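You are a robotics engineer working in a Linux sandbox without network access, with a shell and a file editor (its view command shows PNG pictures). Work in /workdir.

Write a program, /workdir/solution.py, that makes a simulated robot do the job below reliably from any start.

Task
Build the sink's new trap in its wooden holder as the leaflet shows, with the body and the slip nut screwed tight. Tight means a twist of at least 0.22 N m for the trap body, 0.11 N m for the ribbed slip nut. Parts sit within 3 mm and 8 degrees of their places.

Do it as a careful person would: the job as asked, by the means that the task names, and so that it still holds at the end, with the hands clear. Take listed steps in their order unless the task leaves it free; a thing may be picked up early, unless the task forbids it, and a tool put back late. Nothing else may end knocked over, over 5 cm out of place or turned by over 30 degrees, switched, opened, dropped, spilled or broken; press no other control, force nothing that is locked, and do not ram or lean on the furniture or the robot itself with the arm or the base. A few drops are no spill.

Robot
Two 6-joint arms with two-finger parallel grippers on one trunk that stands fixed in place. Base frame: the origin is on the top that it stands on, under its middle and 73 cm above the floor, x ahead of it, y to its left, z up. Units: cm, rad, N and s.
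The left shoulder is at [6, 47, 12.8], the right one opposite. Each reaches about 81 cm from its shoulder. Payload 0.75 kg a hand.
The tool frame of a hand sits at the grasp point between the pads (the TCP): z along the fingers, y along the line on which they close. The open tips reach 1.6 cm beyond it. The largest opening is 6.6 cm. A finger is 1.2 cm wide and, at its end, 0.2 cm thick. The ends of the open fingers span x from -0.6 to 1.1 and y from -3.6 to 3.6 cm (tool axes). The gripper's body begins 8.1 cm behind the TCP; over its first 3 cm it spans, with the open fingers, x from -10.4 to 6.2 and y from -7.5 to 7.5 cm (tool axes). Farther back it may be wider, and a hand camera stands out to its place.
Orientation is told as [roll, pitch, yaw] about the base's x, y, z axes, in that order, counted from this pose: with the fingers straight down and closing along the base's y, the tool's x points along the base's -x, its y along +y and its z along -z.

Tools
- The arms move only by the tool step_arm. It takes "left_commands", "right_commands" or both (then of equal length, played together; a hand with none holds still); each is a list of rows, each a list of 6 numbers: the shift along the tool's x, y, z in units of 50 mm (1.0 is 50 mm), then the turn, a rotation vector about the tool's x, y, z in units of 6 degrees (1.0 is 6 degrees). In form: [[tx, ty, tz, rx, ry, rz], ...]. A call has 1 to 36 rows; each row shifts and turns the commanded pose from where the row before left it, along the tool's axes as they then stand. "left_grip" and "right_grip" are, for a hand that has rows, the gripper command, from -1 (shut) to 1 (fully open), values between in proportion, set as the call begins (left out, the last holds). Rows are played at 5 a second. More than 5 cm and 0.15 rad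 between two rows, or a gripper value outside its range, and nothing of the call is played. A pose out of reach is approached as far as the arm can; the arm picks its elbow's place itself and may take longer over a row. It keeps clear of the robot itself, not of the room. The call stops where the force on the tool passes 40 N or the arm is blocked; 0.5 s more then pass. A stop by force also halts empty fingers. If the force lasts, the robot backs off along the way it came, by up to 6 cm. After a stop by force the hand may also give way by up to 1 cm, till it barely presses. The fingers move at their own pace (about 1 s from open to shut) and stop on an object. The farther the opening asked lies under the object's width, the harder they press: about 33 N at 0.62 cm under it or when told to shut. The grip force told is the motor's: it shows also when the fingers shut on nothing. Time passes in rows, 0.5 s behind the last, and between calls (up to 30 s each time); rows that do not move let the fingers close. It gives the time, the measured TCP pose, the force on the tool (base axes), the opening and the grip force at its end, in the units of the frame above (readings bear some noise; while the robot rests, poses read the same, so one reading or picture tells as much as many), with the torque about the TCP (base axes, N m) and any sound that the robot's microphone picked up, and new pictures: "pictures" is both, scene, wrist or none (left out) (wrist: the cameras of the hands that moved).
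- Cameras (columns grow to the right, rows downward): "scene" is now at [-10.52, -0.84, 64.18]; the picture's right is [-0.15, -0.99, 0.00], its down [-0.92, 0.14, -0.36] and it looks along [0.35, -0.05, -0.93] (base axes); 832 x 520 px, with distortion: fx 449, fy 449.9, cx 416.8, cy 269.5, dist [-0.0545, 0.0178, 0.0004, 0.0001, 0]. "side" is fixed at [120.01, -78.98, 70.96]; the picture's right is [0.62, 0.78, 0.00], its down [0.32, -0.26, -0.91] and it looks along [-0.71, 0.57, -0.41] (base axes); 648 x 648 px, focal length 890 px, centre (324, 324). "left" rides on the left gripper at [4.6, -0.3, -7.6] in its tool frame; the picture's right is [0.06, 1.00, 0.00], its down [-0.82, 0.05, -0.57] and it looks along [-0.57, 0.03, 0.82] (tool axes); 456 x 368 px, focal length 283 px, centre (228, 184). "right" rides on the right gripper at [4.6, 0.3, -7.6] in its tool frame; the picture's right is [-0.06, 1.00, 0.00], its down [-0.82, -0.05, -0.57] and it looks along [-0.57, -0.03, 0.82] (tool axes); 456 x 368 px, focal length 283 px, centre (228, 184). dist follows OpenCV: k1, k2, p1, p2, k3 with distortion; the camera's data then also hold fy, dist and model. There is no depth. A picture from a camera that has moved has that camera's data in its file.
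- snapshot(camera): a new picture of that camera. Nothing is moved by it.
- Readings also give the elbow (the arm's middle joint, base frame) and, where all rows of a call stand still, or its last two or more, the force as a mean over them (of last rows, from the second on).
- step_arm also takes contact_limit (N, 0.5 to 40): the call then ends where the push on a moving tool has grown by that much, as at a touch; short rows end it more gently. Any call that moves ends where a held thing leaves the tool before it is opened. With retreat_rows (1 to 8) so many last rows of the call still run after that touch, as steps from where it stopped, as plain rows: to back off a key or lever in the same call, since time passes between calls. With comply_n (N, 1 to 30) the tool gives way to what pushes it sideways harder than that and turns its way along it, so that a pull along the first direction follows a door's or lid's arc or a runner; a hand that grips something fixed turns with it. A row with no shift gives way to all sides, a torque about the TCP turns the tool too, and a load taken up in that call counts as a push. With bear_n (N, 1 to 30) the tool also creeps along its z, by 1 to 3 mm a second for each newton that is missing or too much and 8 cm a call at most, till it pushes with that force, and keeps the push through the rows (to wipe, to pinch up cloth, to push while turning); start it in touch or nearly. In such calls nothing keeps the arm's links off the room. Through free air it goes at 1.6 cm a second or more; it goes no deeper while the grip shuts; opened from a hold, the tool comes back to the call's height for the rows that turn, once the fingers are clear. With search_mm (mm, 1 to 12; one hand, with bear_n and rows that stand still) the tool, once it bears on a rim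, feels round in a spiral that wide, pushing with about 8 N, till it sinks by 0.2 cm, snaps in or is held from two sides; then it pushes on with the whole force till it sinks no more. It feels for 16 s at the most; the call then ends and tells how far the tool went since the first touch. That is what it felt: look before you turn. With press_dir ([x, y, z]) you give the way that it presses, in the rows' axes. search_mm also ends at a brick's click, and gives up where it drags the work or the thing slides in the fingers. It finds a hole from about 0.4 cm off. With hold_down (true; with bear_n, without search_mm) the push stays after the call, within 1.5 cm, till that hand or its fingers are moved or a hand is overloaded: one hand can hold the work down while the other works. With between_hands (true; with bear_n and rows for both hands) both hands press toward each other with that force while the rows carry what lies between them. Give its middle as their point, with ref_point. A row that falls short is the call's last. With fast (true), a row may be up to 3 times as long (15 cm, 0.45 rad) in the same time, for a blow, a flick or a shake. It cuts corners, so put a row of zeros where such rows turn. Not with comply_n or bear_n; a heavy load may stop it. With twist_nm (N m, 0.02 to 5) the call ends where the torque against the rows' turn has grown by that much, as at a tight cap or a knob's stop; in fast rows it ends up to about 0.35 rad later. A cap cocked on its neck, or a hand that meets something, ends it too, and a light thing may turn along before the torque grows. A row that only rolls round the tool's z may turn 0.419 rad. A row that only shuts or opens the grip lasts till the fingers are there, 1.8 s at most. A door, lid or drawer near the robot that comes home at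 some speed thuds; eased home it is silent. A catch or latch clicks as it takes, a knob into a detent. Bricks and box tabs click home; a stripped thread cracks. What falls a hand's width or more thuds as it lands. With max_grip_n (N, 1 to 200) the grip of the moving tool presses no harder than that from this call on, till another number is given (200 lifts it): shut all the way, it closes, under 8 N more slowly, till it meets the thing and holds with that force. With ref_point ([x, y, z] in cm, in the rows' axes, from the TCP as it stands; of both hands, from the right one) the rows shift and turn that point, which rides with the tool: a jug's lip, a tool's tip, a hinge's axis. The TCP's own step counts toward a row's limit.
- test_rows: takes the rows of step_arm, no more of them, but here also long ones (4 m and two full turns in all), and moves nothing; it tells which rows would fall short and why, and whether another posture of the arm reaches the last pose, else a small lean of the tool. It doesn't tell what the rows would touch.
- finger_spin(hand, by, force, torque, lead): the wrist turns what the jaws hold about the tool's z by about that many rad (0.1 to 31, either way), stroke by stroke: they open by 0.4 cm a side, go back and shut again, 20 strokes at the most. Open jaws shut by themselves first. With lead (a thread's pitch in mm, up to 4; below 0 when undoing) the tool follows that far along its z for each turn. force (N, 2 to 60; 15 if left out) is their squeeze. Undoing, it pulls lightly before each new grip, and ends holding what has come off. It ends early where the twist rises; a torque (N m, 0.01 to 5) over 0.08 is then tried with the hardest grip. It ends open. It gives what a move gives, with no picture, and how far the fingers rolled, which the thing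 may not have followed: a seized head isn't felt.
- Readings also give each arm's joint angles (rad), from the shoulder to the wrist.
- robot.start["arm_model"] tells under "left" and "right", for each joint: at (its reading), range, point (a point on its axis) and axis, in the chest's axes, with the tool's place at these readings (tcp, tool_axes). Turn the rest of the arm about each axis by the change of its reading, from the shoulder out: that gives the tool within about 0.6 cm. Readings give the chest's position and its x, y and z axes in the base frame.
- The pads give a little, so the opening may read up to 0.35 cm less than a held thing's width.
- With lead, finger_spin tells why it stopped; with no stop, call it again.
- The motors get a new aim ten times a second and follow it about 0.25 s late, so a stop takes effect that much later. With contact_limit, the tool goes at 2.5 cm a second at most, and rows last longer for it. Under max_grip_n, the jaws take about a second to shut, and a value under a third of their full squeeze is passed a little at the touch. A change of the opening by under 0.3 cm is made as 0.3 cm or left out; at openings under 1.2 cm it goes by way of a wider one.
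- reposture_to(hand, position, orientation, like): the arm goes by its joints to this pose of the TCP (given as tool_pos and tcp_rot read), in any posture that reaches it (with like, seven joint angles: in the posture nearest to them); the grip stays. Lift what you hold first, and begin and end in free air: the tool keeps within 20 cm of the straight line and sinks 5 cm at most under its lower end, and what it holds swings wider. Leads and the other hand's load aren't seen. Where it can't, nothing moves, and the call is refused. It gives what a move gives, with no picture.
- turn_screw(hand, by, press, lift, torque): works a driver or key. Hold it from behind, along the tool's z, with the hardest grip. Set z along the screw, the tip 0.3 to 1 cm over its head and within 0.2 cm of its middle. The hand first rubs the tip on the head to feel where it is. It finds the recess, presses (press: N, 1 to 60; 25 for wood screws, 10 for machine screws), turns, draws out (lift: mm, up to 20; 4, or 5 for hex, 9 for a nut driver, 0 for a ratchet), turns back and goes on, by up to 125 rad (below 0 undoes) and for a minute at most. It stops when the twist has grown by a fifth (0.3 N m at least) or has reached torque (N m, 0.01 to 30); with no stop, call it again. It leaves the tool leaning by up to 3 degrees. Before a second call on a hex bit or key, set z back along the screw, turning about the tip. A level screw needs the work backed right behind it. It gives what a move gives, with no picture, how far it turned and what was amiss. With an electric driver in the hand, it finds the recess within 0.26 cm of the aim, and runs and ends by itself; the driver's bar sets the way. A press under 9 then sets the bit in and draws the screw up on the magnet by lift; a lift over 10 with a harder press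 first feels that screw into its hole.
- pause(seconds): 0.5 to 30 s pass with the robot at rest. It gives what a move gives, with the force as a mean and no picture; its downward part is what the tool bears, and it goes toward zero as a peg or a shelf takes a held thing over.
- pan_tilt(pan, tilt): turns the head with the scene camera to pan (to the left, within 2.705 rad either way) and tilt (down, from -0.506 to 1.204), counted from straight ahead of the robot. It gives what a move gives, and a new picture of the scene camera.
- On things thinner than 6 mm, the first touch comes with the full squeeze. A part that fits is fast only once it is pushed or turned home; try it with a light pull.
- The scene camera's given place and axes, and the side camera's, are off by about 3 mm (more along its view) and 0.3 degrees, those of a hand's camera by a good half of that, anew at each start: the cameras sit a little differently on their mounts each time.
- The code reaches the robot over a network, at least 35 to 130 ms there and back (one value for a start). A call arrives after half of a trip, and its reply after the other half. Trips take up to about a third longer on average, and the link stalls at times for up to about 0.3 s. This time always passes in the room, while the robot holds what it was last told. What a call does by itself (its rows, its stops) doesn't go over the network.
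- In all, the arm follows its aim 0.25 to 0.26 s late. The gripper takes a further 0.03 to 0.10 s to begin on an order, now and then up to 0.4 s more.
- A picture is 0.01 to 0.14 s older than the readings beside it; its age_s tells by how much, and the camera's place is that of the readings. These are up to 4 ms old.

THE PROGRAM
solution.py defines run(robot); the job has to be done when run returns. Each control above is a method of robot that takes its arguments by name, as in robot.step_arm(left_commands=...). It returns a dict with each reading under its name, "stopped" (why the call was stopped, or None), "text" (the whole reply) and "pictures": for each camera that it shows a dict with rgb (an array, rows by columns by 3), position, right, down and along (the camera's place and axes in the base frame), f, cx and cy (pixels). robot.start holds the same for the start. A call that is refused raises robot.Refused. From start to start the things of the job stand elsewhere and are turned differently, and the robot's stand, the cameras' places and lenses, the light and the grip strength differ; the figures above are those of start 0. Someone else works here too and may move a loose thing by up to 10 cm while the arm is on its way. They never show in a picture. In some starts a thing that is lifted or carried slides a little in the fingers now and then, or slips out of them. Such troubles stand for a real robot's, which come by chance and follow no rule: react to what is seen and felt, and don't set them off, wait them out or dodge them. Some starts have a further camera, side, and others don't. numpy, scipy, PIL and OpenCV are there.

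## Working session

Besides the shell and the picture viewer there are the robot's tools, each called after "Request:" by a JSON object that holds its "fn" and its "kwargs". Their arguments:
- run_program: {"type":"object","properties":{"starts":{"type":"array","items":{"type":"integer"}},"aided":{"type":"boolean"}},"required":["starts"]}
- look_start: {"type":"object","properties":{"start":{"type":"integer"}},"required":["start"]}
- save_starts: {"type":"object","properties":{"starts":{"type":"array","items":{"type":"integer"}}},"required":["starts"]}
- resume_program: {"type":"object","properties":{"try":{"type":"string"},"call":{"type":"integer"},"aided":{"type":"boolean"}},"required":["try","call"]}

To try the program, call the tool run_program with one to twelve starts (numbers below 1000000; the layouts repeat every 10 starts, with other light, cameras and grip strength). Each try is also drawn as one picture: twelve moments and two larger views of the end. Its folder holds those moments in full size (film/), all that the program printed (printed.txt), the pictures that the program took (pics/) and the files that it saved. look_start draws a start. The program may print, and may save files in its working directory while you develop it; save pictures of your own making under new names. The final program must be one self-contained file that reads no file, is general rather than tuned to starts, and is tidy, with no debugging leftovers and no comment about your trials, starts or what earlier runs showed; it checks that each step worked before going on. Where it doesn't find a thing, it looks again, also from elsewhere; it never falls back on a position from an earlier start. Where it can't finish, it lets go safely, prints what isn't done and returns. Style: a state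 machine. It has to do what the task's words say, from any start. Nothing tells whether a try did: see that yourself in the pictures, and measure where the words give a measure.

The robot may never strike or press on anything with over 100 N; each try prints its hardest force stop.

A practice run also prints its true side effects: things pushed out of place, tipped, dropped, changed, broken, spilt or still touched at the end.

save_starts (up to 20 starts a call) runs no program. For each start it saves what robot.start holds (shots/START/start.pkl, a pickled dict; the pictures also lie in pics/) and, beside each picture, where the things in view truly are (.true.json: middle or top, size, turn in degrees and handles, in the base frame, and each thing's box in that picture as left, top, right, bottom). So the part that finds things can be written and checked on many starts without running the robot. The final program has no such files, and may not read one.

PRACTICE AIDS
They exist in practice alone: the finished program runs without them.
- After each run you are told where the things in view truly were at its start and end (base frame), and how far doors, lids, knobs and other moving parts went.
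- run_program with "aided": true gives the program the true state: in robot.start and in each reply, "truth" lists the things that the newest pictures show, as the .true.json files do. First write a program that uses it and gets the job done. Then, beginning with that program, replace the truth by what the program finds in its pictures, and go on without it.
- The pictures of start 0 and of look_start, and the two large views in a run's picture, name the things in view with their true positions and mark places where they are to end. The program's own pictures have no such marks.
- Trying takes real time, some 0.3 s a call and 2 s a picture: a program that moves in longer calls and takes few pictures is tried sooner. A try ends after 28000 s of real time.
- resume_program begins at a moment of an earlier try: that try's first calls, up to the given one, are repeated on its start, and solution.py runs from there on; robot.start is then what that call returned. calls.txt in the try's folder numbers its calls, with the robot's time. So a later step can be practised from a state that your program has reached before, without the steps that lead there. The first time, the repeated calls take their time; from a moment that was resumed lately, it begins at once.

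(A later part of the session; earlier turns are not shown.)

```bash
cd /workdir/dev; ls; wc -l s*.py dev0.py dev1.py; cat mk.sh; cat s10_geom.py s20_parts.py
```

```text
a1.py
a2.py
a3.py
base0.py
c1.py
c2.py
c3.py
c4.py
c4b.py
c5.py
c6.py
c7.py
c8.py
c9.py
d1.py
d2.py
dev0.py
dev1.py
dim.json
dims.py
dm.py
dm1.py
dm2.py
dm3.py
e1.py
e10.py
e11.py
e2.py
e3.py
e4.py
e5.py
e6.py
e7.py
e8.py
e9.py
ed.py
j1.py
j2.py
l1.py
last.sh
lib.py
mk.sh
mont.py
patch_seal.py
queue.txt
r1.py
r2.py
r3.py
r4.py
r5.py
r6.py
r7.py
resume.txt
rp.py
rp1.py
s10_geom.py
s20_parts.py
s30_view.py
s35_fit.py
s40_hand.py
s50_scene.py
s60_bench.py
s70_plan.py
s80_job.py
shapes0.py
show.sh
stop.txt
t1.py
t2.py
t3.py
t4.py
tr.py
x0.py
x1.py
  241 s10_geom.py
  118 s20_parts.py
  123 s30_view.py
   92 s35_fit.py
  334 s40_hand.py
  113 s50_scene.py
  154 s60_bench.py
  159 s70_plan.py
  398 s80_job.py
   42 shapes0.py
   37 dev0.py
  105 dev1.py
 1916 total
#!/bin/bash
# mk.sh extra files...
cd /workdir/dev
cat s[0-9][0-9]_*.py "$@" > ../solution.py
python3 -m py_compile ../solution.py
import collections
import copy
import itertools
import math

import cv2
import numpy as np
from scipy.linalg import block_diag
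from scipy.spatial import ConvexHull
from scipy.spatial.transform import Rotation

# ---------------------------------------------------------------- geometry
# Lengths are in cm, angles in rad; a pose is a 4 x 4 matrix.

UP = np.array([0.0, 0.0, 1.0])
FINGERS_DOWN = np.diag([-1.0, 1.0, -1.0])


def pose(position=(0.0, 0.0, 0.0), axes=None):
    out = np.eye(4)
    out[:3, 3] = position
    if axes is not None:
        out[:3, :3] = axes
    return out


def turn(vector):
    return Rotation.from_rotvec(vector).as_matrix()


def turn_vector(axes):
    return Rotation.from_matrix(axes).as_rotvec()


def about_z(angle):
    return turn(UP * angle)


def inverse(frame):
    return pose(-frame[:3, :3].T @ frame[:3, 3], frame[:3, :3].T)


def carry(frame, points):
    return np.asarray(points, float) @ frame[:3, :3].T + frame[:3, 3]


def nudged(frame, twist):
    """The frame shifted by twist[:3] and turned about its own origin by twist[3:]."""
    return pose(frame[:3, 3] + twist[:3], turn(twist[3:]) @ frame[:3, :3])


def twist_between(first, second):
    return np.r_[second[:3, 3] - first[:3, 3], turn_vector(second[:3, :3] @ first[:3, :3].T)]


def wrap(angle, period=2 * math.pi):
    return (angle + period / 2) % period - period / 2


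def norm(vector):
    return float(np.linalg.norm(vector))


def unit(vectors):
    return vectors / np.maximum(np.linalg.norm(vectors, axis=-1, keepdims=True), 1e-9)


def heading(frame):
    return math.atan2(frame[1, 0], frame[0, 0])


def lean(frame):
    return math.acos(min(1.0, abs(frame[2, 2])))


def turn_onto(first, second):
    """The least rotation that lays one direction on another."""
    axis = np.cross(first, second)
    return turn(unit(axis) * math.atan2(norm(axis), float(first @ second)))


def lever(arm):
    """Turns a twist about one point into the twist about a point that lies this far from it."""
    out = np.eye(6)
    out[:3, 3:] = np.cross(np.eye(3), arm).T
    return out


def spread(level=0.0, height=0.0, tilt=0.0, yaw=0.0):
    """The covariance of a twist with these standard deviations."""
    return np.diag(np.array([level, level, height, tilt, tilt, yaw]) ** 2 + 1e-10)


def raised(frame, height):
    return pose(frame[:3, 3] + UP * height, frame[:3, :3])


def distance(planes, points):
    """How far points lie outside a convex block, given by its planes; below zero inside."""
    return (points @ planes[:, :-1].T + planes[:, -1]).max(-1)


def circle(count, start=0.0):
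    angles = start + np.arange(count) * 2 * math.pi / count
    return np.c_[np.cos(angles), np.sin(angles), np.zeros(count)]


# ---------------------------------------------------------------- shapes
# A piece gives points on its edges with their tangents, and tells which points it hides from an eye.
# Its bulk lies within its convex blocks, which are spanned by its corners.

SKIN = 0.03
ROOMY = 4.0


def planes_round(points):
    return np.unique(np.round(ConvexHull(points).equations, 5), axis=0)


class Round:
    """A turned piece about z: circular edges (r, z), outlined walls (r, z0, z1), tubes (r_in, r_out, z0, z1)."""

    def __init__(self, rims=(), walls=(), tubes=(), frame=None):
        self.rims, self.walls, self.tubes = rims, walls, tubes
        self.frame = np.eye(4) if frame is None else frame
        rings = [circle(12) * outer * 1.02 + UP * height
                 for _, outer, low, high in tubes for height in np.linspace(low, high, 2 + int((high - low) / 2.5))]
        self.corners = carry(self.frame, np.reshape(rings, (-1, 3)))
        self.blocks = [planes_round(self.corners)] if tubes else []

    def edges(self, eye, step):
        eye = carry(inverse(self.frame), eye)
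        points, tangents = [np.zeros((0, 3))], [np.zeros((0, 3))]
        for radius, height in self.rims:
            out = circle(max(12, int(2 * math.pi * round(radius, 1) / step)))
            points.append(out * radius + UP * height)
            tangents.append(np.cross(UP, out))
        reach, bearing = math.hypot(eye[0], eye[1]), math.atan2(eye[1], eye[0])
        for radius, low, high in self.walls:
            if reach > 1.15 * radius:
                count = max(2, int(round(high - low, 1) / step))
                heights = low + (high - low) * (np.arange(count) + 0.5) / count
                for side in (-1, 1):
                    foot = circle(1, bearing + side * math.acos(radius / reach)) * radius
                    points.append(foot + heights[:, None] * UP)
                    tangents.append(np.tile(UP, (count, 1)))
        return carry(self.frame, np.vstack(points)), np.vstack(tangents) @ self.frame[:3, :3].T

    def hides(self, points, eye):
        back = inverse(self.frame)
        points = carry(back, points)
        ray = carry(back, eye) - points
        rise = np.where(np.abs(ray[:, 2]) < 1e-6, 1e-6, ray[:, 2])
        nearest = -(points[:, :2] * ray[:, :2]).sum(1) / np.maximum((ray[:, :2] ** 2).sum(1), 1e-9)
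        hidden = np.zeros(len(points), bool)

        def reach(share):
            return np.hypot(points[:, 0] + share * ray[:, 0], points[:, 1] + share * ray[:, 1])

        for inner, outer, low, high in self.tubes:
            a, b = (low + SKIN - points[:, 2]) / rise, (high - SKIN - points[:, 2]) / rise
            first, last = np.maximum(np.minimum(a, b), 0.0), np.minimum(np.maximum(a, b), 1.0)
            hidden |= ((first < last) & (reach(np.clip(nearest, first, last)) < outer - SKIN)
                       & (np.maximum(reach(first), reach(last)) > inner + SKIN))
        return hidden


class Flat:
    """A piece with straight edges (pairs of points) and convex blocks (their corners)."""

    def __init__(self, lines=(), blocks=()):
        self.lines = [np.array(line, float) for line in lines]
        self.corners = np.vstack([np.zeros((0, 3))] + list(blocks))
        self.blocks = [planes_round(block) for block in blocks]

    def edges(self, eye, step):
        points, tangents = [np.zeros((0, 3))], [np.zeros((0, 3))]
        for first, last in self.lines:
            count = max(2, int(round(norm(last - first), 1) / step))
            points.append(first + (last - first) * ((np.arange(count) + 0.5) / count)[:, None])
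            tangents.append(np.tile(unit(last - first), (count, 1)))
        return np.vstack(points), np.vstack(tangents)

    def hides(self, points, eye):
        hidden = np.zeros(len(points), bool)
        for planes in self.blocks:
            start = points @ planes[:, :3].T + planes[:, 3] + SKIN
            slope = (eye - points) @ planes[:, :3].T
            share = -start / np.where(np.abs(slope) < 1e-9, 1e-9, slope)
            first = np.where(slope <= -1e-9, share, 0.0).max(1).clip(0.0)
            last = np.where(slope > -1e-9, share, 1.0).min(1).clip(None, 1.0)
            hidden |= first < last
        return hidden


def loop(corners):
    return [(corners[i], corners[(i + 1) % len(corners)]) for i in range(len(corners))]


def hexagon(across_flats, height, start=0.0):
    return circle(6, start) * across_flats / math.sqrt(3) + UP * height


def oblong(length, width, height):
    return np.array([(x * length / 2, y * width / 2, height) for x, y in ((1, 1), (-1, 1), (-1, -1), (1, -1))])


def prism(lower, upper):
    return Flat(loop(lower) + loop(upper) + list(zip(lower, upper)), [np.vstack([lower, upper])])


class Body:
    """A shape (a list of pieces) at a pose; doubt is the covariance of that pose, as a twist."""

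    def __init__(self, name, pieces, frame, doubt=None):
        self.name, self.pieces, self.frame = name, pieces, frame
        self.doubt = spread() if doubt is None else doubt
        self.corners = np.vstack([piece.corners for piece in pieces])
        self.radius = np.linalg.norm(self.corners, axis=1).max(initial=0.0)
        self.support, self.seen = 0.0, 0

    def edges(self, eye, step):
        eye = carry(inverse(self.frame), eye)
        found = [piece.edges(eye, step) for piece in self.pieces]
        return np.vstack([points for points, _ in found]), np.vstack([tangents for _, tangents in found])

    def hides(self, points, eye):
        back = inverse(self.frame)
        points, eye = carry(back, points), carry(back, eye)
        hidden = np.linalg.norm(np.cross(unit(points - eye), eye), axis=1) < self.radius
        if hidden.any():
            hidden[hidden] = np.any([piece.hides(points[hidden], eye) for piece in self.pieces], axis=0)
        return hidden

    def clearance(self, points):
        """How far the nearest of these points is from it, about."""
        points = carry(inverse(self.frame), points)
        points = points[np.linalg.norm(points, axis=1) < self.radius + ROOMY]
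        return min(distance(planes, points).min(initial=ROOMY) for piece in self.pieces for planes in piece.blocks)


# ---------------------------------------------------------------- the things


def cup_shape():
    lower, upper = hexagon(4.0, 0.1, math.pi / 6), hexagon(4.0, 1.55, math.pi / 6)
    return [Round(rims=[(2.105, 6.0), (2.45, 6.0), (2.9, 4.6), (2.9, 2.4)], walls=[(2.9, 2.4, 4.6)],
                  tubes=[(2.105, 2.45, 4.5, 6.0), (2.105, 2.9, 2.4, 4.6), (0, 2.55, 2.0, 2.5), (0, 2.2, 1.55, 2.1)]),
            Flat(loop(lower) + list(zip(lower, upper)), [np.vstack([lower, upper])])]


def seal_shape():
    return [Round(rims=[(2.49, 0.31), (2.91, 0.31), (2.49, 0.09), (2.91, 0.09)], tubes=[(2.49, 2.91, 0.09, 0.31)])]


def body_shape():
    return [Round(rims=[(1.645, 6.7), (2.055, 6.8), (2.9, 4.3), (2.9, 0.0), (2.6, 4.6)], walls=[(2.9, 0.0, 4.3)],
                  tubes=[(1.75, 2.055, 6.0, 6.8), (1.645, 2.055, 4.3, 6.7), (1.3, 2.9, 0.0, 4.3), (1.3, 2.6, 0.0, 4.6)]),
            Round(rims=[(1.29, 5.41)], walls=[(1.29, 2.9, 5.41)], tubes=[(0, 1.29, 2.0, 5.41)],
                  frame=pose((0, 0, 2.72), turn([0, math.pi / 2, 0])))]


def pipe_shape():
    return [Round(rims=[(1.335, 7.5), (1.5, 7.5), (1.6, 0.1)], walls=[(1.6, 0.1, 7.4)],
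                  tubes=[(1.335, 1.5, 0.0, 7.5), (1.335, 1.6, 0.1, 7.4)])]


def washer_shape():
    return [Round(rims=[(1.65, 0.72), (2.03, 0.8), (2.03, 0.0), (1.65, 0.08)],
                  tubes=[(1.65, 2.03, 0.08, 0.72), (1.74, 2.03, 0.0, 0.8)])]


def nut_shape():
    return [Round(rims=[(1.655, 2.4), (2.4, 2.4), (2.6, 2.2), (2.6, 0.0)], walls=[(2.6, 0.0, 2.2)],
                  tubes=[(1.655, 2.4, 0.0, 2.4), (1.7, 2.57, 0.0, 2.2)])]


def fitting_shape():
    return [Round(rims=[(2.735, 3.89), (2.0, 3.71), (1.27, 0.0), (1.87, 1.55)], walls=[(1.27, 0.0, 1.55), (1.87, 1.55, 2.9)],
                  tubes=[(0, 1.27, 0.0, 1.65), (0, 1.87, 1.55, 3.6), (0, 2.3, 3.25, 3.6), (0, 2.735, 3.6, 3.71)])]


def holder_shape():
    start = math.pi / 2
    foot, top = hexagon(8.41, 0.56, start), hexagon(8.41, 2.02, start)
    floor, throat, mouth = hexagon(4.14, 0.56, start), hexagon(4.14, 1.78, start), hexagon(4.48, 2.02, start)
    under, plate = oblong(14.92, 11.44, 0.0), oblong(14.92, 11.44, 0.56)
    rings = (foot, top, floor, throat, mouth)
    sides = [np.array([ring[j] for ring in rings for j in (i, (i + 1) % 6)]) for i in range(6)]
    lines = [line for ring in rings + (under, plate) for line in loop(ring)]
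    screws = [Round(rims=[(0.45, 0.6)], frame=pose(spot)) for spot in oblong(12.58, 9.1, 0.0)]
    return [Flat(lines, [np.vstack([under, plate])] + sides)] + screws


def leaflet_shape():
    """It leans back along x from its bottom edge."""
    return [Flat(blocks=[[(x, y, z) for x, z in ((0, 0), (19.3, 0), (13.5, 26.5), (19.3, 26.5)) for y in (-21, 21)]])]


def post(foot, top, radius):
    return np.vstack([circle(10) * radius + end for end in (foot, top)])


def finger_shape(opening):
    """Both fingers in the tool's frame, a little too fat, with the edges that the hand's camera sees."""
    lines, blocks = [], []
    for side in (-1, 1):
        pad = opening / 2
        lines += [[(0.756, side * pad, 1.6), (-0.05, side * pad, 1.6)],
                  [(-0.15, side * pad, 1.6), (-0.677, side * pad, -1.5)],
                  [(0.856, side * (pad + 0.15), 1.6), (1.298, side * (pad + 1.577), -1.0)]]
        blocks.append([(x, side * (pad + y), z) for z, xs, ys in ((1.7, (-0.25, 0.96), (-0.08, 0.35)),
                                                                  (-5.0, (-1.4, 2.1), (-0.08, 4.0)))
                       for x in xs for y in ys])
    return Flat(lines), Flat(blocks=blocks)


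PAD = np.array([0.3, 0.0, 1.2])


def hand_points(opening):
    """Points all over the hand, in the tool's frame."""
    fingers = [(x * (1 + 0.16 * back) + 0.35, side * (opening / 2 + y * (0.3 + 0.5 * min(back, 7.0))), 1.6 - back)
               for back in np.arange(0.0, 9.0, 1.2) for x in (-0.55, 0.55) for y in (0, 1) for side in (-1, 1)]
    x, y = (grid.ravel() for grid in np.meshgrid(np.linspace(-10.4, 6.2, 9), np.linspace(-7.5, 7.5, 9)))
    cross = (np.abs(y) < 4) | (np.abs(x) < 3)
    body = [np.c_[x, y, np.full(len(x), -back)][cross] for back in (7.5, 11.0, 15.0)]
    return np.vstack([fingers] + body + [circle(10) * 4.5 - UP * back for back in (19.0, 23.0)])


SHAPES = {"holder": holder_shape(), "rest": [prism(oblong(2.75, 8.47, 0.0), oblong(2.75, 8.47, 1.2))],
          "cup": cup_shape(), "seal": seal_shape(), "body": body_shape(), "pipe": pipe_shape(),
          "washer": washer_shape(), "nut": nut_shape(), "fitting": fitting_shape(),
          "leaflet": leaflet_shape(),
          "pole": [Flat(blocks=[post((0, 0, 0), (0, 0, 4), 5.2), post((0, 0, 4), (-0.5, 0, 11), 3.8),
                                post((-0.8, 0, 11), (-13.5, 0, 50), 2.0)])],
          "arm foot": [Flat(blocks=[post((0, 0, 0), (0, 0, 1.5), 11.0), post((0, 0, 0), (0, 0, 16), 6.5),
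                                    post((-11, 0, 0), (-11, 0, 5), 7.0)])]}

# grip: the tool's height over the part's foot; width and force: of that grip; on: the part that guides it.
# The foot's height over the table: mouth where it meets that part, lands where it comes to rest, home at the end.
# twist: what tight means, in N m; least: the share of its edges that a true sighting finds at the least.
Part = collections.namedtuple("Part", "colour height grip width force on mouth lands home twist least")
PARTS = {"cup": Part("pale", 6.0, 6.0, 5.6, 200, "holder", 2.02, 0.56, 0.56, 0.0, 0.5),
         "seal": Part("dark", 0.4, 1.45, 0.3, 200, "cup", 6.75, 6.6, 5.16, 0.0, 0.45),
         "body": Part("pale", 6.8, 6.8, 4.0, 200, "cup", 6.56, 6.25, 5.6, 0.22, 0.5),
         "pipe": Part("pale", 7.5, 6.5, 3.05, 200, "body", 12.4, 10.2, 10.2, 0.0, 0.45),
         "washer": Part("red", 0.8, 1.75, 4.0, 5, "pipe", 17.7, 12.4, 12.4, 0.0, 0.42),
         "nut": Part("pale", 2.4, 2.2, 5.0, 200, "pipe", 17.7, 12.1, 11.17, 0.11, 0.48),
         "fitting": Part("pale", 3.9, 4.15, 5.3, 200, "pipe", 17.7, 16.1, 16.1, 0.0, 0.45)}
THREAD_LEAD = 0.29
SEAL_WALL = 2.65
REST_HEIGHT = 1.2


def sighted(body):
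    return body.support >= (PARTS[body.name].least if body.name in PARTS else 0.45)
```

```bash
cd /workdir/dev; cat s30_view.py s35_fit.py
```

```text
# ---------------------------------------------------------------- pictures


class View:
    """A picture with its camera; frame holds the picture's right, down and along as columns.

    doubt is the covariance of that frame, and riders are bodies, in the camera's frame, that block its sight.
    """

    def __init__(self, picture):
        left, _, right = np.linalg.svd(np.array([picture["right"], picture["down"], picture["along"]], float).T)
        self.frame = pose(picture["position"], left @ right)
        self.focal = np.array([picture["f"], picture.get("fy", picture["f"])])
        self.centre = np.array([picture["cx"], picture["cy"]]) - 0.5
        self.dist = np.array(picture.get("dist", np.zeros(5)), float)
        self.rgb = np.asarray(picture["rgb"], np.float32)
        self.size = np.array(self.rgb.shape[1::-1])
        self.smooth = cv2.GaussianBlur(self.rgb, (0, 0), 0.6)
        self.light = cv2.GaussianBlur(255 * (self.rgb / 255) ** 2.2, (0, 0), 0.6)
        self.slopes = None
        self.doubt = spread()
        self.riders = []

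    @property
    def eye(self):
        return self.frame[:3, 3]

    def project(self, points):
        local = (points - self.eye) @ self.frame[:3, :3]
        flat = (local[..., :2] / np.maximum(local[..., 2:], 1e-3)).clip(-1.6, 1.6)
        if self.dist.any():
            k1, k2, p1, p2, k3 = self.dist
            x, y = flat[..., 0], flat[..., 1]
            rr = x * x + y * y
            gain = 1 + rr * (k1 + rr * (k2 + rr * k3))
            flat = np.stack([x * gain + 2 * p1 * x * y + p2 * (rr + 2 * x * x),
                             y * gain + p1 * (rr + 2 * y * y) + 2 * p2 * x * y], -1)
        return flat * self.focal + self.centre

    def shows(self, points, border=3.0):
        pixels = self.project(points)
        return (((points - self.eye) @ self.frame[:3, 2] > 1.0)
                & (pixels > border).all(-1) & (pixels < self.size - 1 - border).all(-1))

    def sees(self, points, bodies=()):
        """Which of these points are in the picture and hidden neither by the bodies nor by the riders."""
        seen = self.shows(points)
        for body in bodies:
            if seen.any():
                seen[seen] = ~body.hides(points[seen], self.eye)
        for rider in self.riders:
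            if seen.any():
                seen[seen] = ~rider.hides(carry(inverse(self.frame), points[seen]), np.zeros(3))
        return seen

    def on_level(self, pixels, height):
        """Where the rays through these pixels meet a level plane."""
        matrix = np.array([[self.focal[0], 0, self.centre[0]], [0, self.focal[1], self.centre[1]], [0, 0, 1]])
        flat = cv2.undistortPoints(np.asarray(pixels, np.float64).reshape(-1, 1, 2), matrix, self.dist)[:, 0]
        rays = np.c_[flat, np.ones(len(flat))] @ self.frame[:3, :3].T
        return self.eye + rays * ((height - self.eye[2]) / np.minimum(rays[:, 2], -1e-3))[:, None]

    @staticmethod
    def sample(image, pixels):
        spots = pixels.reshape(-1, 2).astype(np.float32)
        padded = np.zeros((-(-max(len(spots), 1) // 1024) * 1024, 2), np.float32)
        padded[:len(spots)] = spots
        values = cv2.remap(image, padded.reshape(-1, 1024, 2), None, cv2.INTER_LINEAR, borderMode=cv2.BORDER_REPLICATE)
        return values.reshape((-1,) + image.shape[2:])[:len(spots)].reshape(pixels.shape[:-1] + image.shape[2:])

    def slope_field(self):
        """Edge strength (0 to 1) times the cosine and sine of twice the edge normal's angle, a little spread."""
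        if self.slopes is None:
            dx = cv2.Sobel(self.smooth, cv2.CV_32F, 1, 0) / 8
            dy = cv2.Sobel(self.smooth, cv2.CV_32F, 0, 1) / 8
            field = np.dstack([(dx * dx - dy * dy).sum(2), 2 * (dx * dy).sum(2)])
            power = np.linalg.norm(field, axis=2, keepdims=True)
            self.slopes = cv2.GaussianBlur(field / (power + 50.0), (0, 0), 0.8)
        return self.slopes

    def outline(self, body, others=(), spacing=4.0):
        """The body's edge points in sight: points and tangents in its own frame."""
        step = spacing * norm(body.frame[:3, 3] + 2 * body.frame[:3, 2] - self.eye) / self.focal[0]
        points, tangents = body.edges(self.eye, step)
        world = carry(body.frame, points)
        along = tangents @ body.frame[:3, :3].T
        keep = self.sees(world, [body] + [other for other in others if other is not body])
        keep &= np.abs((unit(world - self.eye) * along).sum(1)) < 0.96
        return points[keep], tangents[keep]

    def trace(self, frame, points, tangents):
        """Pixels and picture normals of edge points given in a body's frame."""
        pixels = self.project(carry(frame, points))
        along = unit(self.project(carry(frame, points + 0.01 * tangents)) - pixels)
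        return pixels, np.stack([along[..., 1], -along[..., 0]], -1)

    def match(self, pixels, normals):
        """How well edges of these directions lie at these pixels, as a mean over the last but one axis."""
        field = self.sample(self.slope_field(), pixels)
        fit = (field[..., 0] * (normals[..., 0] ** 2 - normals[..., 1] ** 2)
               + field[..., 1] * 2 * normals[..., 0] * normals[..., 1])
        return (fit * ((pixels > 0) & (pixels < self.size - 1)).all(-1)).mean(-1)

    def find_edges(self, pixels, normals, reach):
        """For each pixel the offset along its normal to the likeliest edge, and that edge's weight."""
        offsets = np.arange(-reach - 1.5, reach + 1.75, 0.5)
        along = np.stack([-normals[:, 1], normals[:, 0]], -1)
        spots = pixels[:, None] + offsets[None, :, None] * normals[:, None]
        rows = [self.sample(self.light, spots + side * along[:, None]) for side in (-1.2, 0.0, 1.2)]
        profile = sum(rows) / 3
        across = np.linalg.norm(profile[:, 4:] - profile[:, :-4], axis=2) / 2
        sideways = np.linalg.norm(rows[2] - rows[0], axis=2)[:, 2:-2] / 2.4
        before, here, after = across[:, :-2], across[:, 1:-1], across[:, 2:]
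        places = offsets[3:-3] + 0.25 * (after - before) / np.maximum(2 * here - before - after, 1e-3)
        gain = 2.2 * ((profile[:, 3:-3].mean(2) + 1.0) / 255) ** 0.545
        strength = here / gain
        weights = strength ** 2 / (strength ** 2 + 25.0)
        weights *= (here >= before) & (here > after) & (strength > 2.0) & (sideways[:, 1:-1] < 0.5 * here + gain)
        best = np.argmax(weights * np.exp(-0.5 * (places.clip(-99, 99) / (0.6 * reach)) ** 2), axis=1)
        index = np.arange(len(pixels))
        return np.where(weights[index, best] > 0, places[index, best], 0.0), weights[index, best]


class Fit:
    """Moves a camera and some bodies, each within its doubt, till the bodies' edges lie on the picture's."""

    EDGE_NOISE = 0.8

    def __init__(self, view, bodies, others=()):
        self.view, self.others = view, list(bodies) + list(others)
        self.bodies = []
        for body in bodies:
            body.support, body.seen = 0.0, len(view.outline(body, self.others)[0])
            if body.seen >= 8:
                self.bodies.append(body)
        self.movers = [view] + self.bodies
        self.origins = [mover.frame for mover in self.movers]
        self.root = np.linalg.cholesky(block_diag(*[mover.doubt for mover in self.movers]))
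        self.state = np.zeros(len(self.root))
        self.information = np.eye(len(self.root))

    def place(self, state):
        self.state = state
        for mover, origin, twist in zip(self.movers, self.origins, (self.root @ state).reshape(-1, 6)):
            mover.frame = nudged(origin, twist)

    def edges(self, spacing):
        """Pixels and normals of all edges in sight, how the pixels go with the state, and whose they are."""
        view, found = self.view, []
        for index, body in enumerate(self.bodies, 1):
            points, tangents = view.outline(body, self.others, spacing)
            pixels, normals = view.trace(body.frame, points, tangents)
            world = carry(body.frame, points)
            flow = np.stack([view.project(world + 1e-3 * axis) - pixels for axis in np.eye(3)], -1) * 1e3
            slopes = np.zeros((len(points), 2, len(self.root)))
            slopes[..., :6] = -np.concatenate([flow, np.cross((world - view.eye)[:, None], flow)], -1)
            slopes[..., 6 * index:6 * index + 6] = np.concatenate(
                [flow, np.cross((world - body.frame[:3, 3])[:, None], flow)], -1)
            found.append((pixels, normals, slopes @ self.root, np.full(len(points), index)))
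        return [np.concatenate(column) for column in zip(*found)]

    def search(self, ways=3, most=40000):
        """Tries a grid along the ways in which the edges are most in doubt; returns the best match."""
        if not self.bodies:
            return 0.0
        pixels, normals, slopes, _ = self.edges(7.0)
        if len(pixels) < 4:
            return 0.0
        across = (slopes * normals[..., None]).sum(1)
        _, sizes, ways_of = np.linalg.svd(across / math.sqrt(len(pixels)), full_matrices=False)
        sizes, ways_of = sizes[:ways], ways_of[:ways]
        counts = np.floor(3 * sizes / 1.1)
        counts = np.floor(counts / max(1.0, (np.prod(2 * counts + 1) / most) ** (1 / ways)))
        axes = [np.linspace(-3, 3, int(2 * count + 1)) if count else [0.0] for count in counts]
        grid = np.array(list(itertools.product(*axes)))
        flows = (slopes @ ways_of.T).transpose(2, 0, 1).astype(np.float32)
        scores = np.concatenate([self.view.match(pixels + np.tensordot(part, flows, 1), normals)
                                 for part in np.array_split(grid, 1 + len(grid) * len(pixels) // 500000)])
        self.place(self.state + grid[np.argmax(scores - 0.003 * (grid ** 2).sum(1))] @ ways_of)
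        return float(scores.max())

    def refine(self, reaches=(4.0, 3.0, 2.0, 1.5, 1.5)):
        for reach in reaches if self.bodies else ():
            pixels, normals, slopes, owners = self.edges(4.0)
            if len(pixels) < 4:
                return
            offsets, strengths = self.view.find_edges(pixels, normals, reach)
            across = (slopes * normals[..., None]).sum(1)
            step = np.zeros(len(self.state))
            for _ in range(4):
                misses = offsets - across @ step
                weights = strengths / (1 + (misses / (0.3 * reach)) ** 2) ** 2 / self.EDGE_NOISE ** 2
                self.information = across.T @ (across * weights[:, None]) + np.eye(len(step))
                step = np.linalg.solve(self.information, across.T @ (weights * offsets) - self.state)
            self.place(self.state + step)
            found = (strengths > 0) & (np.abs(offsets - across @ step) < 0.7)
            for index, body in enumerate(self.bodies, 1):
                body.seen = int((owners == index).sum())
                body.support = float(found[owners == index].sum()) / max(body.seen, 1)

    def solve(self):
        """Returns the share of the edges that were found."""
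        self.search()
        self.refine()
        return sum(body.support * body.seen for body in self.bodies) / max(1, sum(body.seen for body in self.bodies))

    def keep(self):
        doubt = self.root @ np.linalg.solve(self.information, self.root.T)
        for index, mover in enumerate(self.movers):
            mover.doubt = doubt[6 * index:6 * index + 6, 6 * index:6 * index + 6] + spread()

    def undo(self):
        self.place(np.zeros(len(self.state)))
```

```bash
cd /workdir/dev; cat s40_hand.py s50_scene.py
```

```text
# ---------------------------------------------------------------- the hands

FULL_OPENING = 6.6
STILL = [0.0] * 6
TURN_WEIGHT = np.array([1.0, 1.0, 1.0, 20.0, 20.0, 20.0])


class Arm:
    """The joint chain of one arm."""

    def __init__(self, start, side):
        model = start["arm_model"][side]
        chest = pose(start["chest position"], np.array(start["chest axes"], float).T)
        self.used = [index for index, axis in enumerate(model["axis"]) if norm(axis) > 0.5]
        self.axes = unit(np.array(model["axis"], float)[self.used] @ chest[:3, :3].T)
        self.points = carry(chest, np.array(model["point"], float)[self.used])
        self.zero = np.array(model["at"], float)[self.used]
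        self.tool = chest @ pose(model["tcp"], np.array(model["tool_axes"], float).T)
        self.shoulder = self.points[1]
        self.upper, self.lower = norm(self.points[2] - self.points[1]), norm(self.points[4] - self.points[2])
        self.wrist_to_tool = norm(self.tool[:3, 3] - self.points[4])

    def forward(self, joints):
        """The tool's pose, and its twist for a turn of each joint."""
        frame, axes, points = np.eye(4), [], []
        for axis, point, angle in zip(self.axes, self.points, joints - self.zero):
            axes.append(frame[:3, :3] @ axis)
            points.append(carry(frame, point))
            rotation = turn(axis * angle)
            frame = frame @ pose(point - rotation @ point, rotation)
        frame = frame @ self.tool
        return frame, np.hstack([np.cross(axes, frame[:3, 3] - points), axes]).T

    def joints_for(self, target):
        joints = self.zero.copy()
        joints[0] += self.axes[0, 2] * wrap(self.bearing(target[:3, 3]) - self.bearing(self.tool[:3, 3]))
        joints[5] += np.sign(self.axes[5, 2]) * (self.roll(target) - self.roll(self.tool))
        for _ in range(30):
            frame, slopes = self.forward(joints)
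            slopes, miss = slopes * TURN_WEIGHT[:, None], twist_between(frame, target) * TURN_WEIGHT
            if norm(miss) < 2e-3:
                break
            step = np.linalg.solve(slopes.T @ slopes + 0.5 * np.eye(6), slopes.T @ miss)
            joints += step / max(1.0, 2.5 * np.abs(step).max())
        return joints

    def bent(self, tool, joints, change):
        """Where the tool, which stands at these joint angles, comes to by a change of them."""
        return tool @ inverse(self.forward(joints)[0]) @ self.forward(joints + change)[0]

    def bearing(self, position):
        return math.atan2(position[1] - self.shoulder[1], position[0] - self.shoulder[0])

    def roll(self, frame):
        """How far the hand is turned from pointing away from the shoulder."""
        return wrap(heading(frame) + math.pi - self.bearing(frame[:3, 3]))

    def upright(self, position, roll):
        return pose(position, about_z(self.bearing(position) + roll) @ FINGERS_DOWN)

    def to_wrist(self, tool):
        return tool[:3, 3] - tool[:3, 2] * self.wrist_to_tool - self.shoulder

    def spare_reach(self, tool):
        return self.upper + self.lower - norm(self.to_wrist(tool))

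    def elbow(self, tool):
        """The spot of the table's plane that the elbow is over."""
        wrist = self.to_wrist(tool)
        bend = (self.upper ** 2 + norm(wrist) ** 2 - self.lower ** 2) / (2 * self.upper * norm(wrist))
        rise = math.atan2(wrist[2], norm(wrist[:2])) + math.acos(min(1.0, bend))
        return self.shoulder[:2] + unit(wrist[:2]) * self.upper * math.cos(rise)

    def between(self, first, last, shares):
        """Poses on the straight way between two, with the wrist rolling the way that its joint allows."""
        rolls = self.roll(first), self.roll(last)
        leans = [turn_vector(self.upright(end[:3, 3], roll)[:3, :3].T @ end[:3, :3])
                 for end, roll in zip((first, last), rolls)]
        return [self.upright(first[:3, 3] * (1 - share) + last[:3, 3] * share, rolls[0] * (1 - share) + rolls[1] * share)
                @ pose(axes=turn(leans[0] * (1 - share) + leans[1] * share)) for share in shares]


class Hand:
    """A hand, with a running estimate of where it truly is.

    The estimate's state: an offset for each joint, a shift of the whole arm, and a twist that holds only near here.
    """

    NEAR_HERE = spread(0.13, 0.13, 0.005, 0.005)
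    SLACK = np.array([0.0035, 0.0, 0.005, 0.0, 0.0, 0.0])
    FRICTION = np.array([0.004, 0.0, 0.008, 0.003, 0.002, 0.003])

    def __init__(self, robot, side):
        self.robot, self.side, self.arm = robot, side, Arm(robot.start, side)
        self.error = np.zeros(15)
        self.doubt = block_diag(np.eye(6) * 0.035 ** 2, np.diag([0.3, 0.3, 0.15]) ** 2, self.NEAR_HERE)
        self.held, self.reading, self.calibrated = None, None, False
        self.taken_up, self.droop = np.zeros(6), np.array([0.0, 0.012, -0.008, 0.0, 0.0, 0.0])
        self.read(robot.start)
        self.aim = self.reading
        self.camera = View(robot.start["pictures"][side])
        self.mount = inverse(self.reading) @ self.camera.frame
        self.free_push = [0.0]

    def read(self, reply):
        side, before = self.side, self.reading
        self.reading = pose(reply[side + "_tool_pos"],
                            Rotation.from_euler("xyz", reply[side + "_tcp_rot"]).as_matrix() @ FINGERS_DOWN)
        self.joints = np.array(reply[side + "_joint angles"], float)[self.arm.used]
        self.opening = reply[side + "_width"]
        self.push, self.twist = reply[side + "_wrist_force"][2], reply[side + "_ft_torque"][2]
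        if before is not None:
            moved = twist_between(before, self.reading)
            lasting = np.r_[np.ones(9), np.full(6, math.exp(-(norm(moved[:3]) + 5 * norm(moved[3:])) / 60))]
            self.error *= lasting
            self.doubt *= np.outer(lasting, lasting)
            self.doubt[9:, 9:] += (1 - lasting[-1] ** 2) * self.NEAR_HERE
        return reply

    def extra(self):
        return self.error[9:] + np.r_[self.error[6:9], 0, 0, 0]

    @property
    def pose(self):
        return nudged(self.arm.bent(self.reading, self.joints, self.error[:6]), self.extra())

    @property
    def load(self):
        """The held part's pose in the room."""
        return self.pose @ self.held.frame

    def reading_for(self, target):
        """What the readings are to tell when the tool truly is at the target."""
        target = nudged(target, -self.extra())
        return self.arm.bent(target, self.arm.joints_for(target), -self.error[:6])

    # ---- seeing

    def picture(self):
        """A new view from the hand's camera, in the tool's frame."""
        view = View(self.robot.snapshot(camera=self.side)["pictures"][self.side])
        view.frame = self.mount
        return view

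    def fingers(self):
        return Body("fingers", [finger_shape(self.opening)[1]], np.eye(4))

    def find_mount(self):
        """Tells from the open, empty fingers where the camera sits."""
        view = self.picture()
        view.doubt = spread(0.18, 0.18)
        if Fit(view, [Body("fingers", [finger_shape(self.opening)[0]], np.eye(4))]).solve() < 0.6:
            return False
        self.mount = view.frame
        return True

    def carry_view(self, view, tool):
        """Puts a view of the hand's camera into the room, for this pose of the tool."""
        view.riders = [Body(body.name, body.pieces, inverse(self.mount) @ body.frame)
                       for body in (self.fingers(), self.held) if body]
        view.frame = tool @ self.mount
        return view

    def set_in_room(self, view):
        """Moves a view from the tool's frame to the room's, and returns how its pose goes with the state."""
        tool = self.pose
        self.carry_view(view, tool)
        slopes = np.hstack([self.arm.forward(self.joints + self.error[:6])[1], np.eye(6, 3), np.eye(6)])
        slopes = lever(view.eye - tool[:3, 3]) @ slopes
        view.doubt = slopes @ self.doubt @ slopes.T + spread(0.01, 0.01, 0.0005, 0.0005)
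        return slopes

    def learn(self, view, slopes, prior):
        """Takes over what a fit has found of the camera's pose."""
        gain = self.doubt @ slopes.T @ np.linalg.inv(prior)
        self.doubt -= gain @ (prior - view.doubt) @ gain.T
        self.doubt = (self.doubt + self.doubt.T) / 2
        for _ in range(3):
            self.error += gain @ twist_between(self.pose @ self.mount, view.frame)

    # ---- moving

    def can_go(self, *targets):
        """Asks the robot whether it would get through these poses."""
        aims = [self.aim]
        for target in targets:
            aims += self.arm.between(aims[-1], self.reading_for(target), np.linspace(0.2, 1, 5))
        reply = self.robot.test_rows(**{self.side + "_commands": self.rows_through(aims[1:])})
        return not reply.get(self.side + " hand would fall short")

    def call(self, rows, opening=None, **options):
        if opening is not None:
            options[self.side + "_grip"] = min(1.0, 2 * opening / FULL_OPENING - 1)
        reply = self.read(self.robot.step_arm(**{self.side + "_commands": rows}, **options))
        if reply["stopped"]:
            self.aim = self.reading
        return reply

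    def open(self, opening=FULL_OPENING):
        self.call([STILL] * 4, opening, max_grip_n=200)

    def shut(self, force):
        self.call([STILL] * 6, 0.0, max_grip_n=force)

    def rows_through(self, aims):
        steps = [inverse(before) @ after for before, after in zip([self.aim] + aims, aims)]
        return [np.r_[step[:3, 3] / 5, turn_vector(step[:3, :3]) / math.radians(6)].tolist() for step in steps]

    def play(self, aims, **options):
        """Goes through these commanded poses; returns why it was stopped, if it was."""
        for first in range(0, len(aims), 36):
            part = aims[first:first + 36]
            rows = self.rows_through(part)
            steps = [twist_between(before, after) for before, after in zip([self.aim] + part, part)]
            self.aim = part[-1]
            stopped = self.call(rows, **options)["stopped"]
            for step in steps[-8:]:
                self.taken_up = np.clip(self.taken_up + self.joint_step(step), -self.SLACK, self.SLACK)
            if stopped:
                return stopped
        return None

    def way(self, first, last, pace):
        """Commanded poses from one to another, easing in and out, at most pace cm apart."""
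        coarse = self.arm.between(first, last, np.linspace(0, 1, 9))
        turning = max(norm(twist_between(a, b)[3:]) for a, b in zip(coarse, coarse[1:])) * 8
        count = max(1, math.ceil(1.8 * max(norm(last[:3, 3] - first[:3, 3]) / pace, turning / 0.13)))
        shares = np.arange(1, count + 1) / count
        return self.arm.between(first, last, shares - 0.125 * np.sin(2 * math.pi * shares))

    def lag(self, tool, senses):
        """How far the joints stay behind their command, under the arm's weight and when going these ways."""
        lags = self.droop + self.FRICTION * senses
        lags[1] += norm((tool[:3, 3] - self.arm.shoulder)[:2]) * (0.00024 * senses[1] - 0.0006)
        return lags

    def move(self, *targets, pace=4.5):
        """Takes the tool truly through these poses, with the command ahead of the joints by their lag."""
        tools = [self.reading]
        for target in targets:
            tools += self.way(tools[-1], self.reading_for(target), pace)
        joints = [self.arm.joints_for(tool) for tool in tools]
        senses, aims = np.zeros(6), [self.aim]
        for tool, before, after in zip(tools[1:], joints, joints[1:]):
            senses = np.clip(senses + (after - before) / 0.002, -1, 1)
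            aim = self.arm.bent(tool, after, self.lag(tool, senses))
            step = twist_between(aims[-1], aim)
            count = math.ceil(max(norm(step[:3]) / 4.9, norm(step[3:]) / 0.148, 0.1))
            aims += [nudged(aims[-1], step * row / count) for row in range(1, count + 1)]
        stopped = self.play(aims[1:] + aims[-1:])
        if not stopped:
            self.droop += 0.7 * np.clip(joints[-1] - self.arm.joints_for(self.reading), -0.015, 0.015)
        return stopped

    def joint_step(self, twist):
        slopes = self.arm.forward(self.joints + self.error[:6])[1] * TURN_WEIGHT[:, None]
        return np.linalg.solve(slopes.T @ slopes + 0.05 * np.eye(6), slopes.T @ (twist * TURN_WEIGHT))

    def shift(self, twist, pace=0.35, **options):
        """Moves the tool by a small twist; a joint that has to reverse gets its slack on top."""
        step = self.joint_step(np.asarray(twist, float))
        step += np.where(np.abs(step) > 0.001, self.SLACK * np.sign(step) - self.taken_up, 0.0)
        return self.play(self.way(self.aim, self.arm.bent(self.aim, self.arm.joints_for(self.aim), step), pace), **options)

    def miss(self, target):
        """The shift that is left to the target, taken at the held part's foot if there is one."""
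        foot = self.held.frame if self.held else np.eye(4)
        return (target @ foot - self.pose @ foot)[:3, 3]

    def sink(self, target, step, turning=False):
        """One step down that also puts the tool sideways right. The wrist's joints are too coarse for fine turns."""
        twist = twist_between(self.pose, target)
        if not turning and norm(twist[3:]) < 0.03:
            twist = np.r_[self.miss(target), 0.0, 0.0, 0.0]
        return self.shift(np.r_[0.75 * twist[:2], -step, 0.75 * twist[3:]])

    def extra_push(self):
        """How much harder the hand is pushed up than in a free descent."""
        return self.push - float(np.median(self.free_push[-5:]))

    def lower_to(self, target, within=0.06):
        """Comes straight down to the target in shrinking steps, so that no joint has to reverse on the way.

        Returns whether the way was free.
        """
        for count in range(12):
            miss = self.miss(target)
            left, lined_up = -miss[2], norm(miss[:2]) < within
            if left < (0.12 if lined_up else -0.1):
                break
            step = 0.6 * left if left > 0.6 or not lined_up else left
            if self.sink(target, min(2.0, max(0.1, step)), turning=left > 0.8) or count and self.extra_push() > 7:
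                return False
            self.free_push.append(self.push)
        return True

    def land(self, target, ledges=()):
        """Feels its way down the target's axis till it meets something; returns how high over the target that is.

        It takes short steps at the target and at the heights of the ledges.
        """
        above = -self.miss(target)[2]
        while above > -0.45:
            step = 0.25 if min(abs(above - ledge - 0.1) for ledge in (0.0, *ledges)) < 0.7 else 0.55
            aim = pose(target[:3, 3] + self.axis_of(target) * max(0.0, above - step), target[:3, :3])
            stopped = self.shift([0, 0, -0.15, 0, 0, 0]) if self.extra_push() > 2.5 else self.sink(aim, step)
            before, above = above, -self.miss(target)[2]
            if stopped or self.extra_push() > (4.5 if before - above < 0.08 else 9.0):
                break
            if self.extra_push() < 1.5:
                self.free_push.append(self.push)
        return above

    def axis_of(self, tool):
        """The held part's axis, upward, for this pose of the tool."""
        return (tool @ self.held.frame)[:3, 2] if self.held else UP

    def rise(self, height):
        return self.move(raised(self.pose, height), pace=2.5)

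    def spin(self, angle):
        """Rolls the free hand fast, clockwise as seen from above."""
        count = max(1, math.ceil(abs(angle) / 0.4))
        return self.play([self.aim @ pose(axes=about_z(angle * row / count)) for row in range(1, count + 1)])

    def roll_by(self, angle, sideways=(0.0, 0.0), down=0.0, speed=0.14, **options):
        """Rolls the hand clockwise, seen from above, at so many rad a row."""
        count = max(1, math.ceil(abs(angle) / speed))
        joints = self.arm.joints_for(self.aim)
        step = self.joint_step(np.r_[sideways, -down, 0.0, 0.0, 0.0])
        step[5] -= angle * np.sign(self.arm.axes[5, 2])
        return self.play([self.arm.bent(self.aim, joints, step * row / count) for row in range(1, count + 1)], **options)


# ---------------------------------------------------------------- finding things


def lattice(xs, ys, step):
    x, y = np.meshgrid(np.arange(xs[0], xs[1] + 1e-6, step), np.arange(ys[0], ys[1] + 1e-6, step), indexing="ij")
    return np.stack([x, y, np.zeros_like(x)], -1)


def disc(radius):
    return cv2.getStructuringElement(cv2.MORPH_ELLIPSE, (2 * radius + 1, 2 * radius + 1))


class Scan:
    """Looks through one view for things on the table, by their colours and edges."""

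    STEP = 0.5
    GRID = lattice((-35, 65), (-75, 75), STEP)

    def __init__(self, view):
        self.view = view
        middle = self.GRID[(np.abs(self.GRID - (14, 0, 0)) < (15, 40, 1)).all(-1)]
        shades = np.log(view.smooth + 6)
        shades -= np.median(view.sample(shades, view.project(middle[view.sees(middle)])), axis=0)
        warm, red, light = shades[..., 0] - shades[..., 2], shades[..., 0] - shades[..., 1], shades.mean(2)
        table = (np.abs(warm) < 0.17) & (light > -0.7)
        reddish = (red > 0.35) & (red > 0.65 * warm)
        masks = {"table": table, "red": reddish, "wood": (warm > 0.55) & (red > 0.2) & ~reddish,
                 "dark": (light < cv2.blur(light, (15, 15)) - 0.15) & (light < -0.15) & ~reddish, "pale": ~table & (warm <= 0.55), "paper": ~table & (light > -0.4)}
        self.masks = {name: mask.astype(np.float32) for name, mask in masks.items()}

    def share(self, colour, points):
        return self.view.sample(self.masks[colour], self.view.project(points)) * self.view.shows(points)

    def patches(self, colour, height, closing, opening):
        """The outlines of this colour's patches, as if they lay at that height."""
        mask = (self.share(colour, self.GRID + UP * height) > 0.5).astype(np.uint8)
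        mask = cv2.morphologyEx(cv2.morphologyEx(mask, cv2.MORPH_CLOSE, disc(closing)), cv2.MORPH_OPEN, disc(opening))
        lines = cv2.findContours(mask, cv2.RETR_EXTERNAL, cv2.CHAIN_APPROX_SIMPLE)[0]
        return [self.GRID[line[:, 0, 1], line[:, 0, 0], :2].astype(np.float32) for line in lines]

    def table_points(self):
        return [patch for patch in self.patches("table", 0.0, 1, 5) if cv2.contourArea(patch) > 30]

    def leaflet(self, table):
        """Its bottom edge is a long line with table before it and a broad sheet of paper behind."""
        blue = self.share("table", self.GRID)
        sheet = ((self.share("paper", self.GRID) > 0.5) | ~self.view.shows(self.GRID)).astype(np.uint8)
        sheet = cv2.morphologyEx(cv2.morphologyEx(sheet, cv2.MORPH_CLOSE, disc(1)), cv2.MORPH_OPEN, disc(8))
        paper = sheet * self.share("paper", self.GRID) * (distance(table, self.GRID[..., :2]) < -2) - blue
        best = Body("leaflet", SHAPES["leaflet"], pose())
        for yaw in np.radians(np.arange(0, 360, 3)):
            along, across, _ = np.moveaxis(lattice((-22, 22), (-22, 22), self.STEP) @ about_z(yaw), -1, 0)
            strips = [(np.abs(along - side) < 1.25) & (np.abs(across) < 21) for side in (1.25, -1.25)]
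            behind, before = (cv2.filter2D(mask.astype(np.float32), -1, strip / strip.sum())
                              for mask, strip in zip((paper, blue), strips))
            score = behind * before * (self.GRID @ about_z(yaw)[:, 0] > 0)
            if score.max() > best.support:
                best.support, best.frame = score.max(), pose(self.GRID.reshape(-1, 3)[score.argmax()], about_z(yaw))
        return best

    def wooden(self, name, table, least_area, most_area, long_axis):
        """The wooden thing of this size whose edges fit best."""
        found = []
        for patch in self.patches("wood", 0.8, 2, 1):
            if least_area < cv2.contourArea(cv2.convexHull(patch)) < most_area and distance(table, patch).max() < 1:
                middle, size, angle = cv2.minAreaRect(patch)
                yaw = math.radians(angle) + (size[0] < size[1]) * math.pi / 2 - long_axis
                body = Body(name, SHAPES[name], pose(middle + (0,), about_z(yaw)), spread(0.5, yaw=0.06))
                Fit(self.view, [body]).solve()
                found.append(body)
        return max(found, key=lambda body: body.support * min(body.seen, 40), default=None)

    def spots(self, colour, height, table, known):
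        """Places where something of this colour shows with some table round it."""
        points = self.GRID + UP * height
        free = (distance(table, self.GRID[..., :2]) < 0) & self.view.shows(points)
        free[free] = self.view.sees(points[free], known)
        inner = cv2.blur(self.share(colour, points) * free, (7, 7))
        around = cv2.blur(self.share("table", points), (25, 25))
        return self.GRID[::5, ::5][((inner > 0.08) & (around > 0.25))[::5, ::5]]

    def covers(self, bodies, known):
        """For poses of a part at one spot, from 0 to 1: it has the right colour, which ends where the part does."""
        part = PARTS[bodies[0].name]
        middle = self.view.project(carry(bodies[0].frame, UP * part.height / 2))
        points = lattice((-9, 9), (-9, 9), 0.25) + self.view.on_level(middle, 0.0)[0]
        flat = points.reshape(-1, 3)
        shares, in_sight = self.share(part.colour, points), self.view.sees(flat, known).reshape(points.shape[:2])
        scores = []
        for body in bodies:
            inside = body.hides(flat, self.view.eye).reshape(in_sight.shape)
            near, band = (cv2.dilate(inside.astype(np.uint8), disc(width)) > 0 for width in (1, 5))
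            cover, spill = (shares[where & in_sight].sum() / max(1, where.sum()) for where in (inside, band & ~near))
            scores.append(cover * (1 - spill))
        return np.array(scores)

    def candidates(self, name, lies, table, known):
        """The likeliest poses of a part, as (likeness, body); lies are its poses about the origin to choose from."""
        part, trials, found = PARTS[name], [], []
        for spot in self.spots(part.colour, carry(lies[0], UP * part.height / 2)[2], table, known):
            body = Body(name, SHAPES[name], pose(spot) @ lies[0], spread(0.55))
            trials.append((Fit(self.view, [body], known).search(2), body))
        for _, first in sorted(trials, key=lambda trial: -trial[0]):
            if len(found) < 8 and all(norm(first.frame[:3, 3] - body.frame[:3, 3]) > 1.0 for _, body in found):
                doubt = spread(0.15, yaw=0.12 * (len(lies) > 1))
                turned = [Body(name, first.pieces, first.frame @ inverse(lies[0]) @ lie, doubt) for lie in lies]
                covers = self.covers(turned, known)
                body = turned[int(covers.argmax())]
                Fit(self.view, [body], known).solve()
                found.append((body.support * covers.max(), body))
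        return found
```

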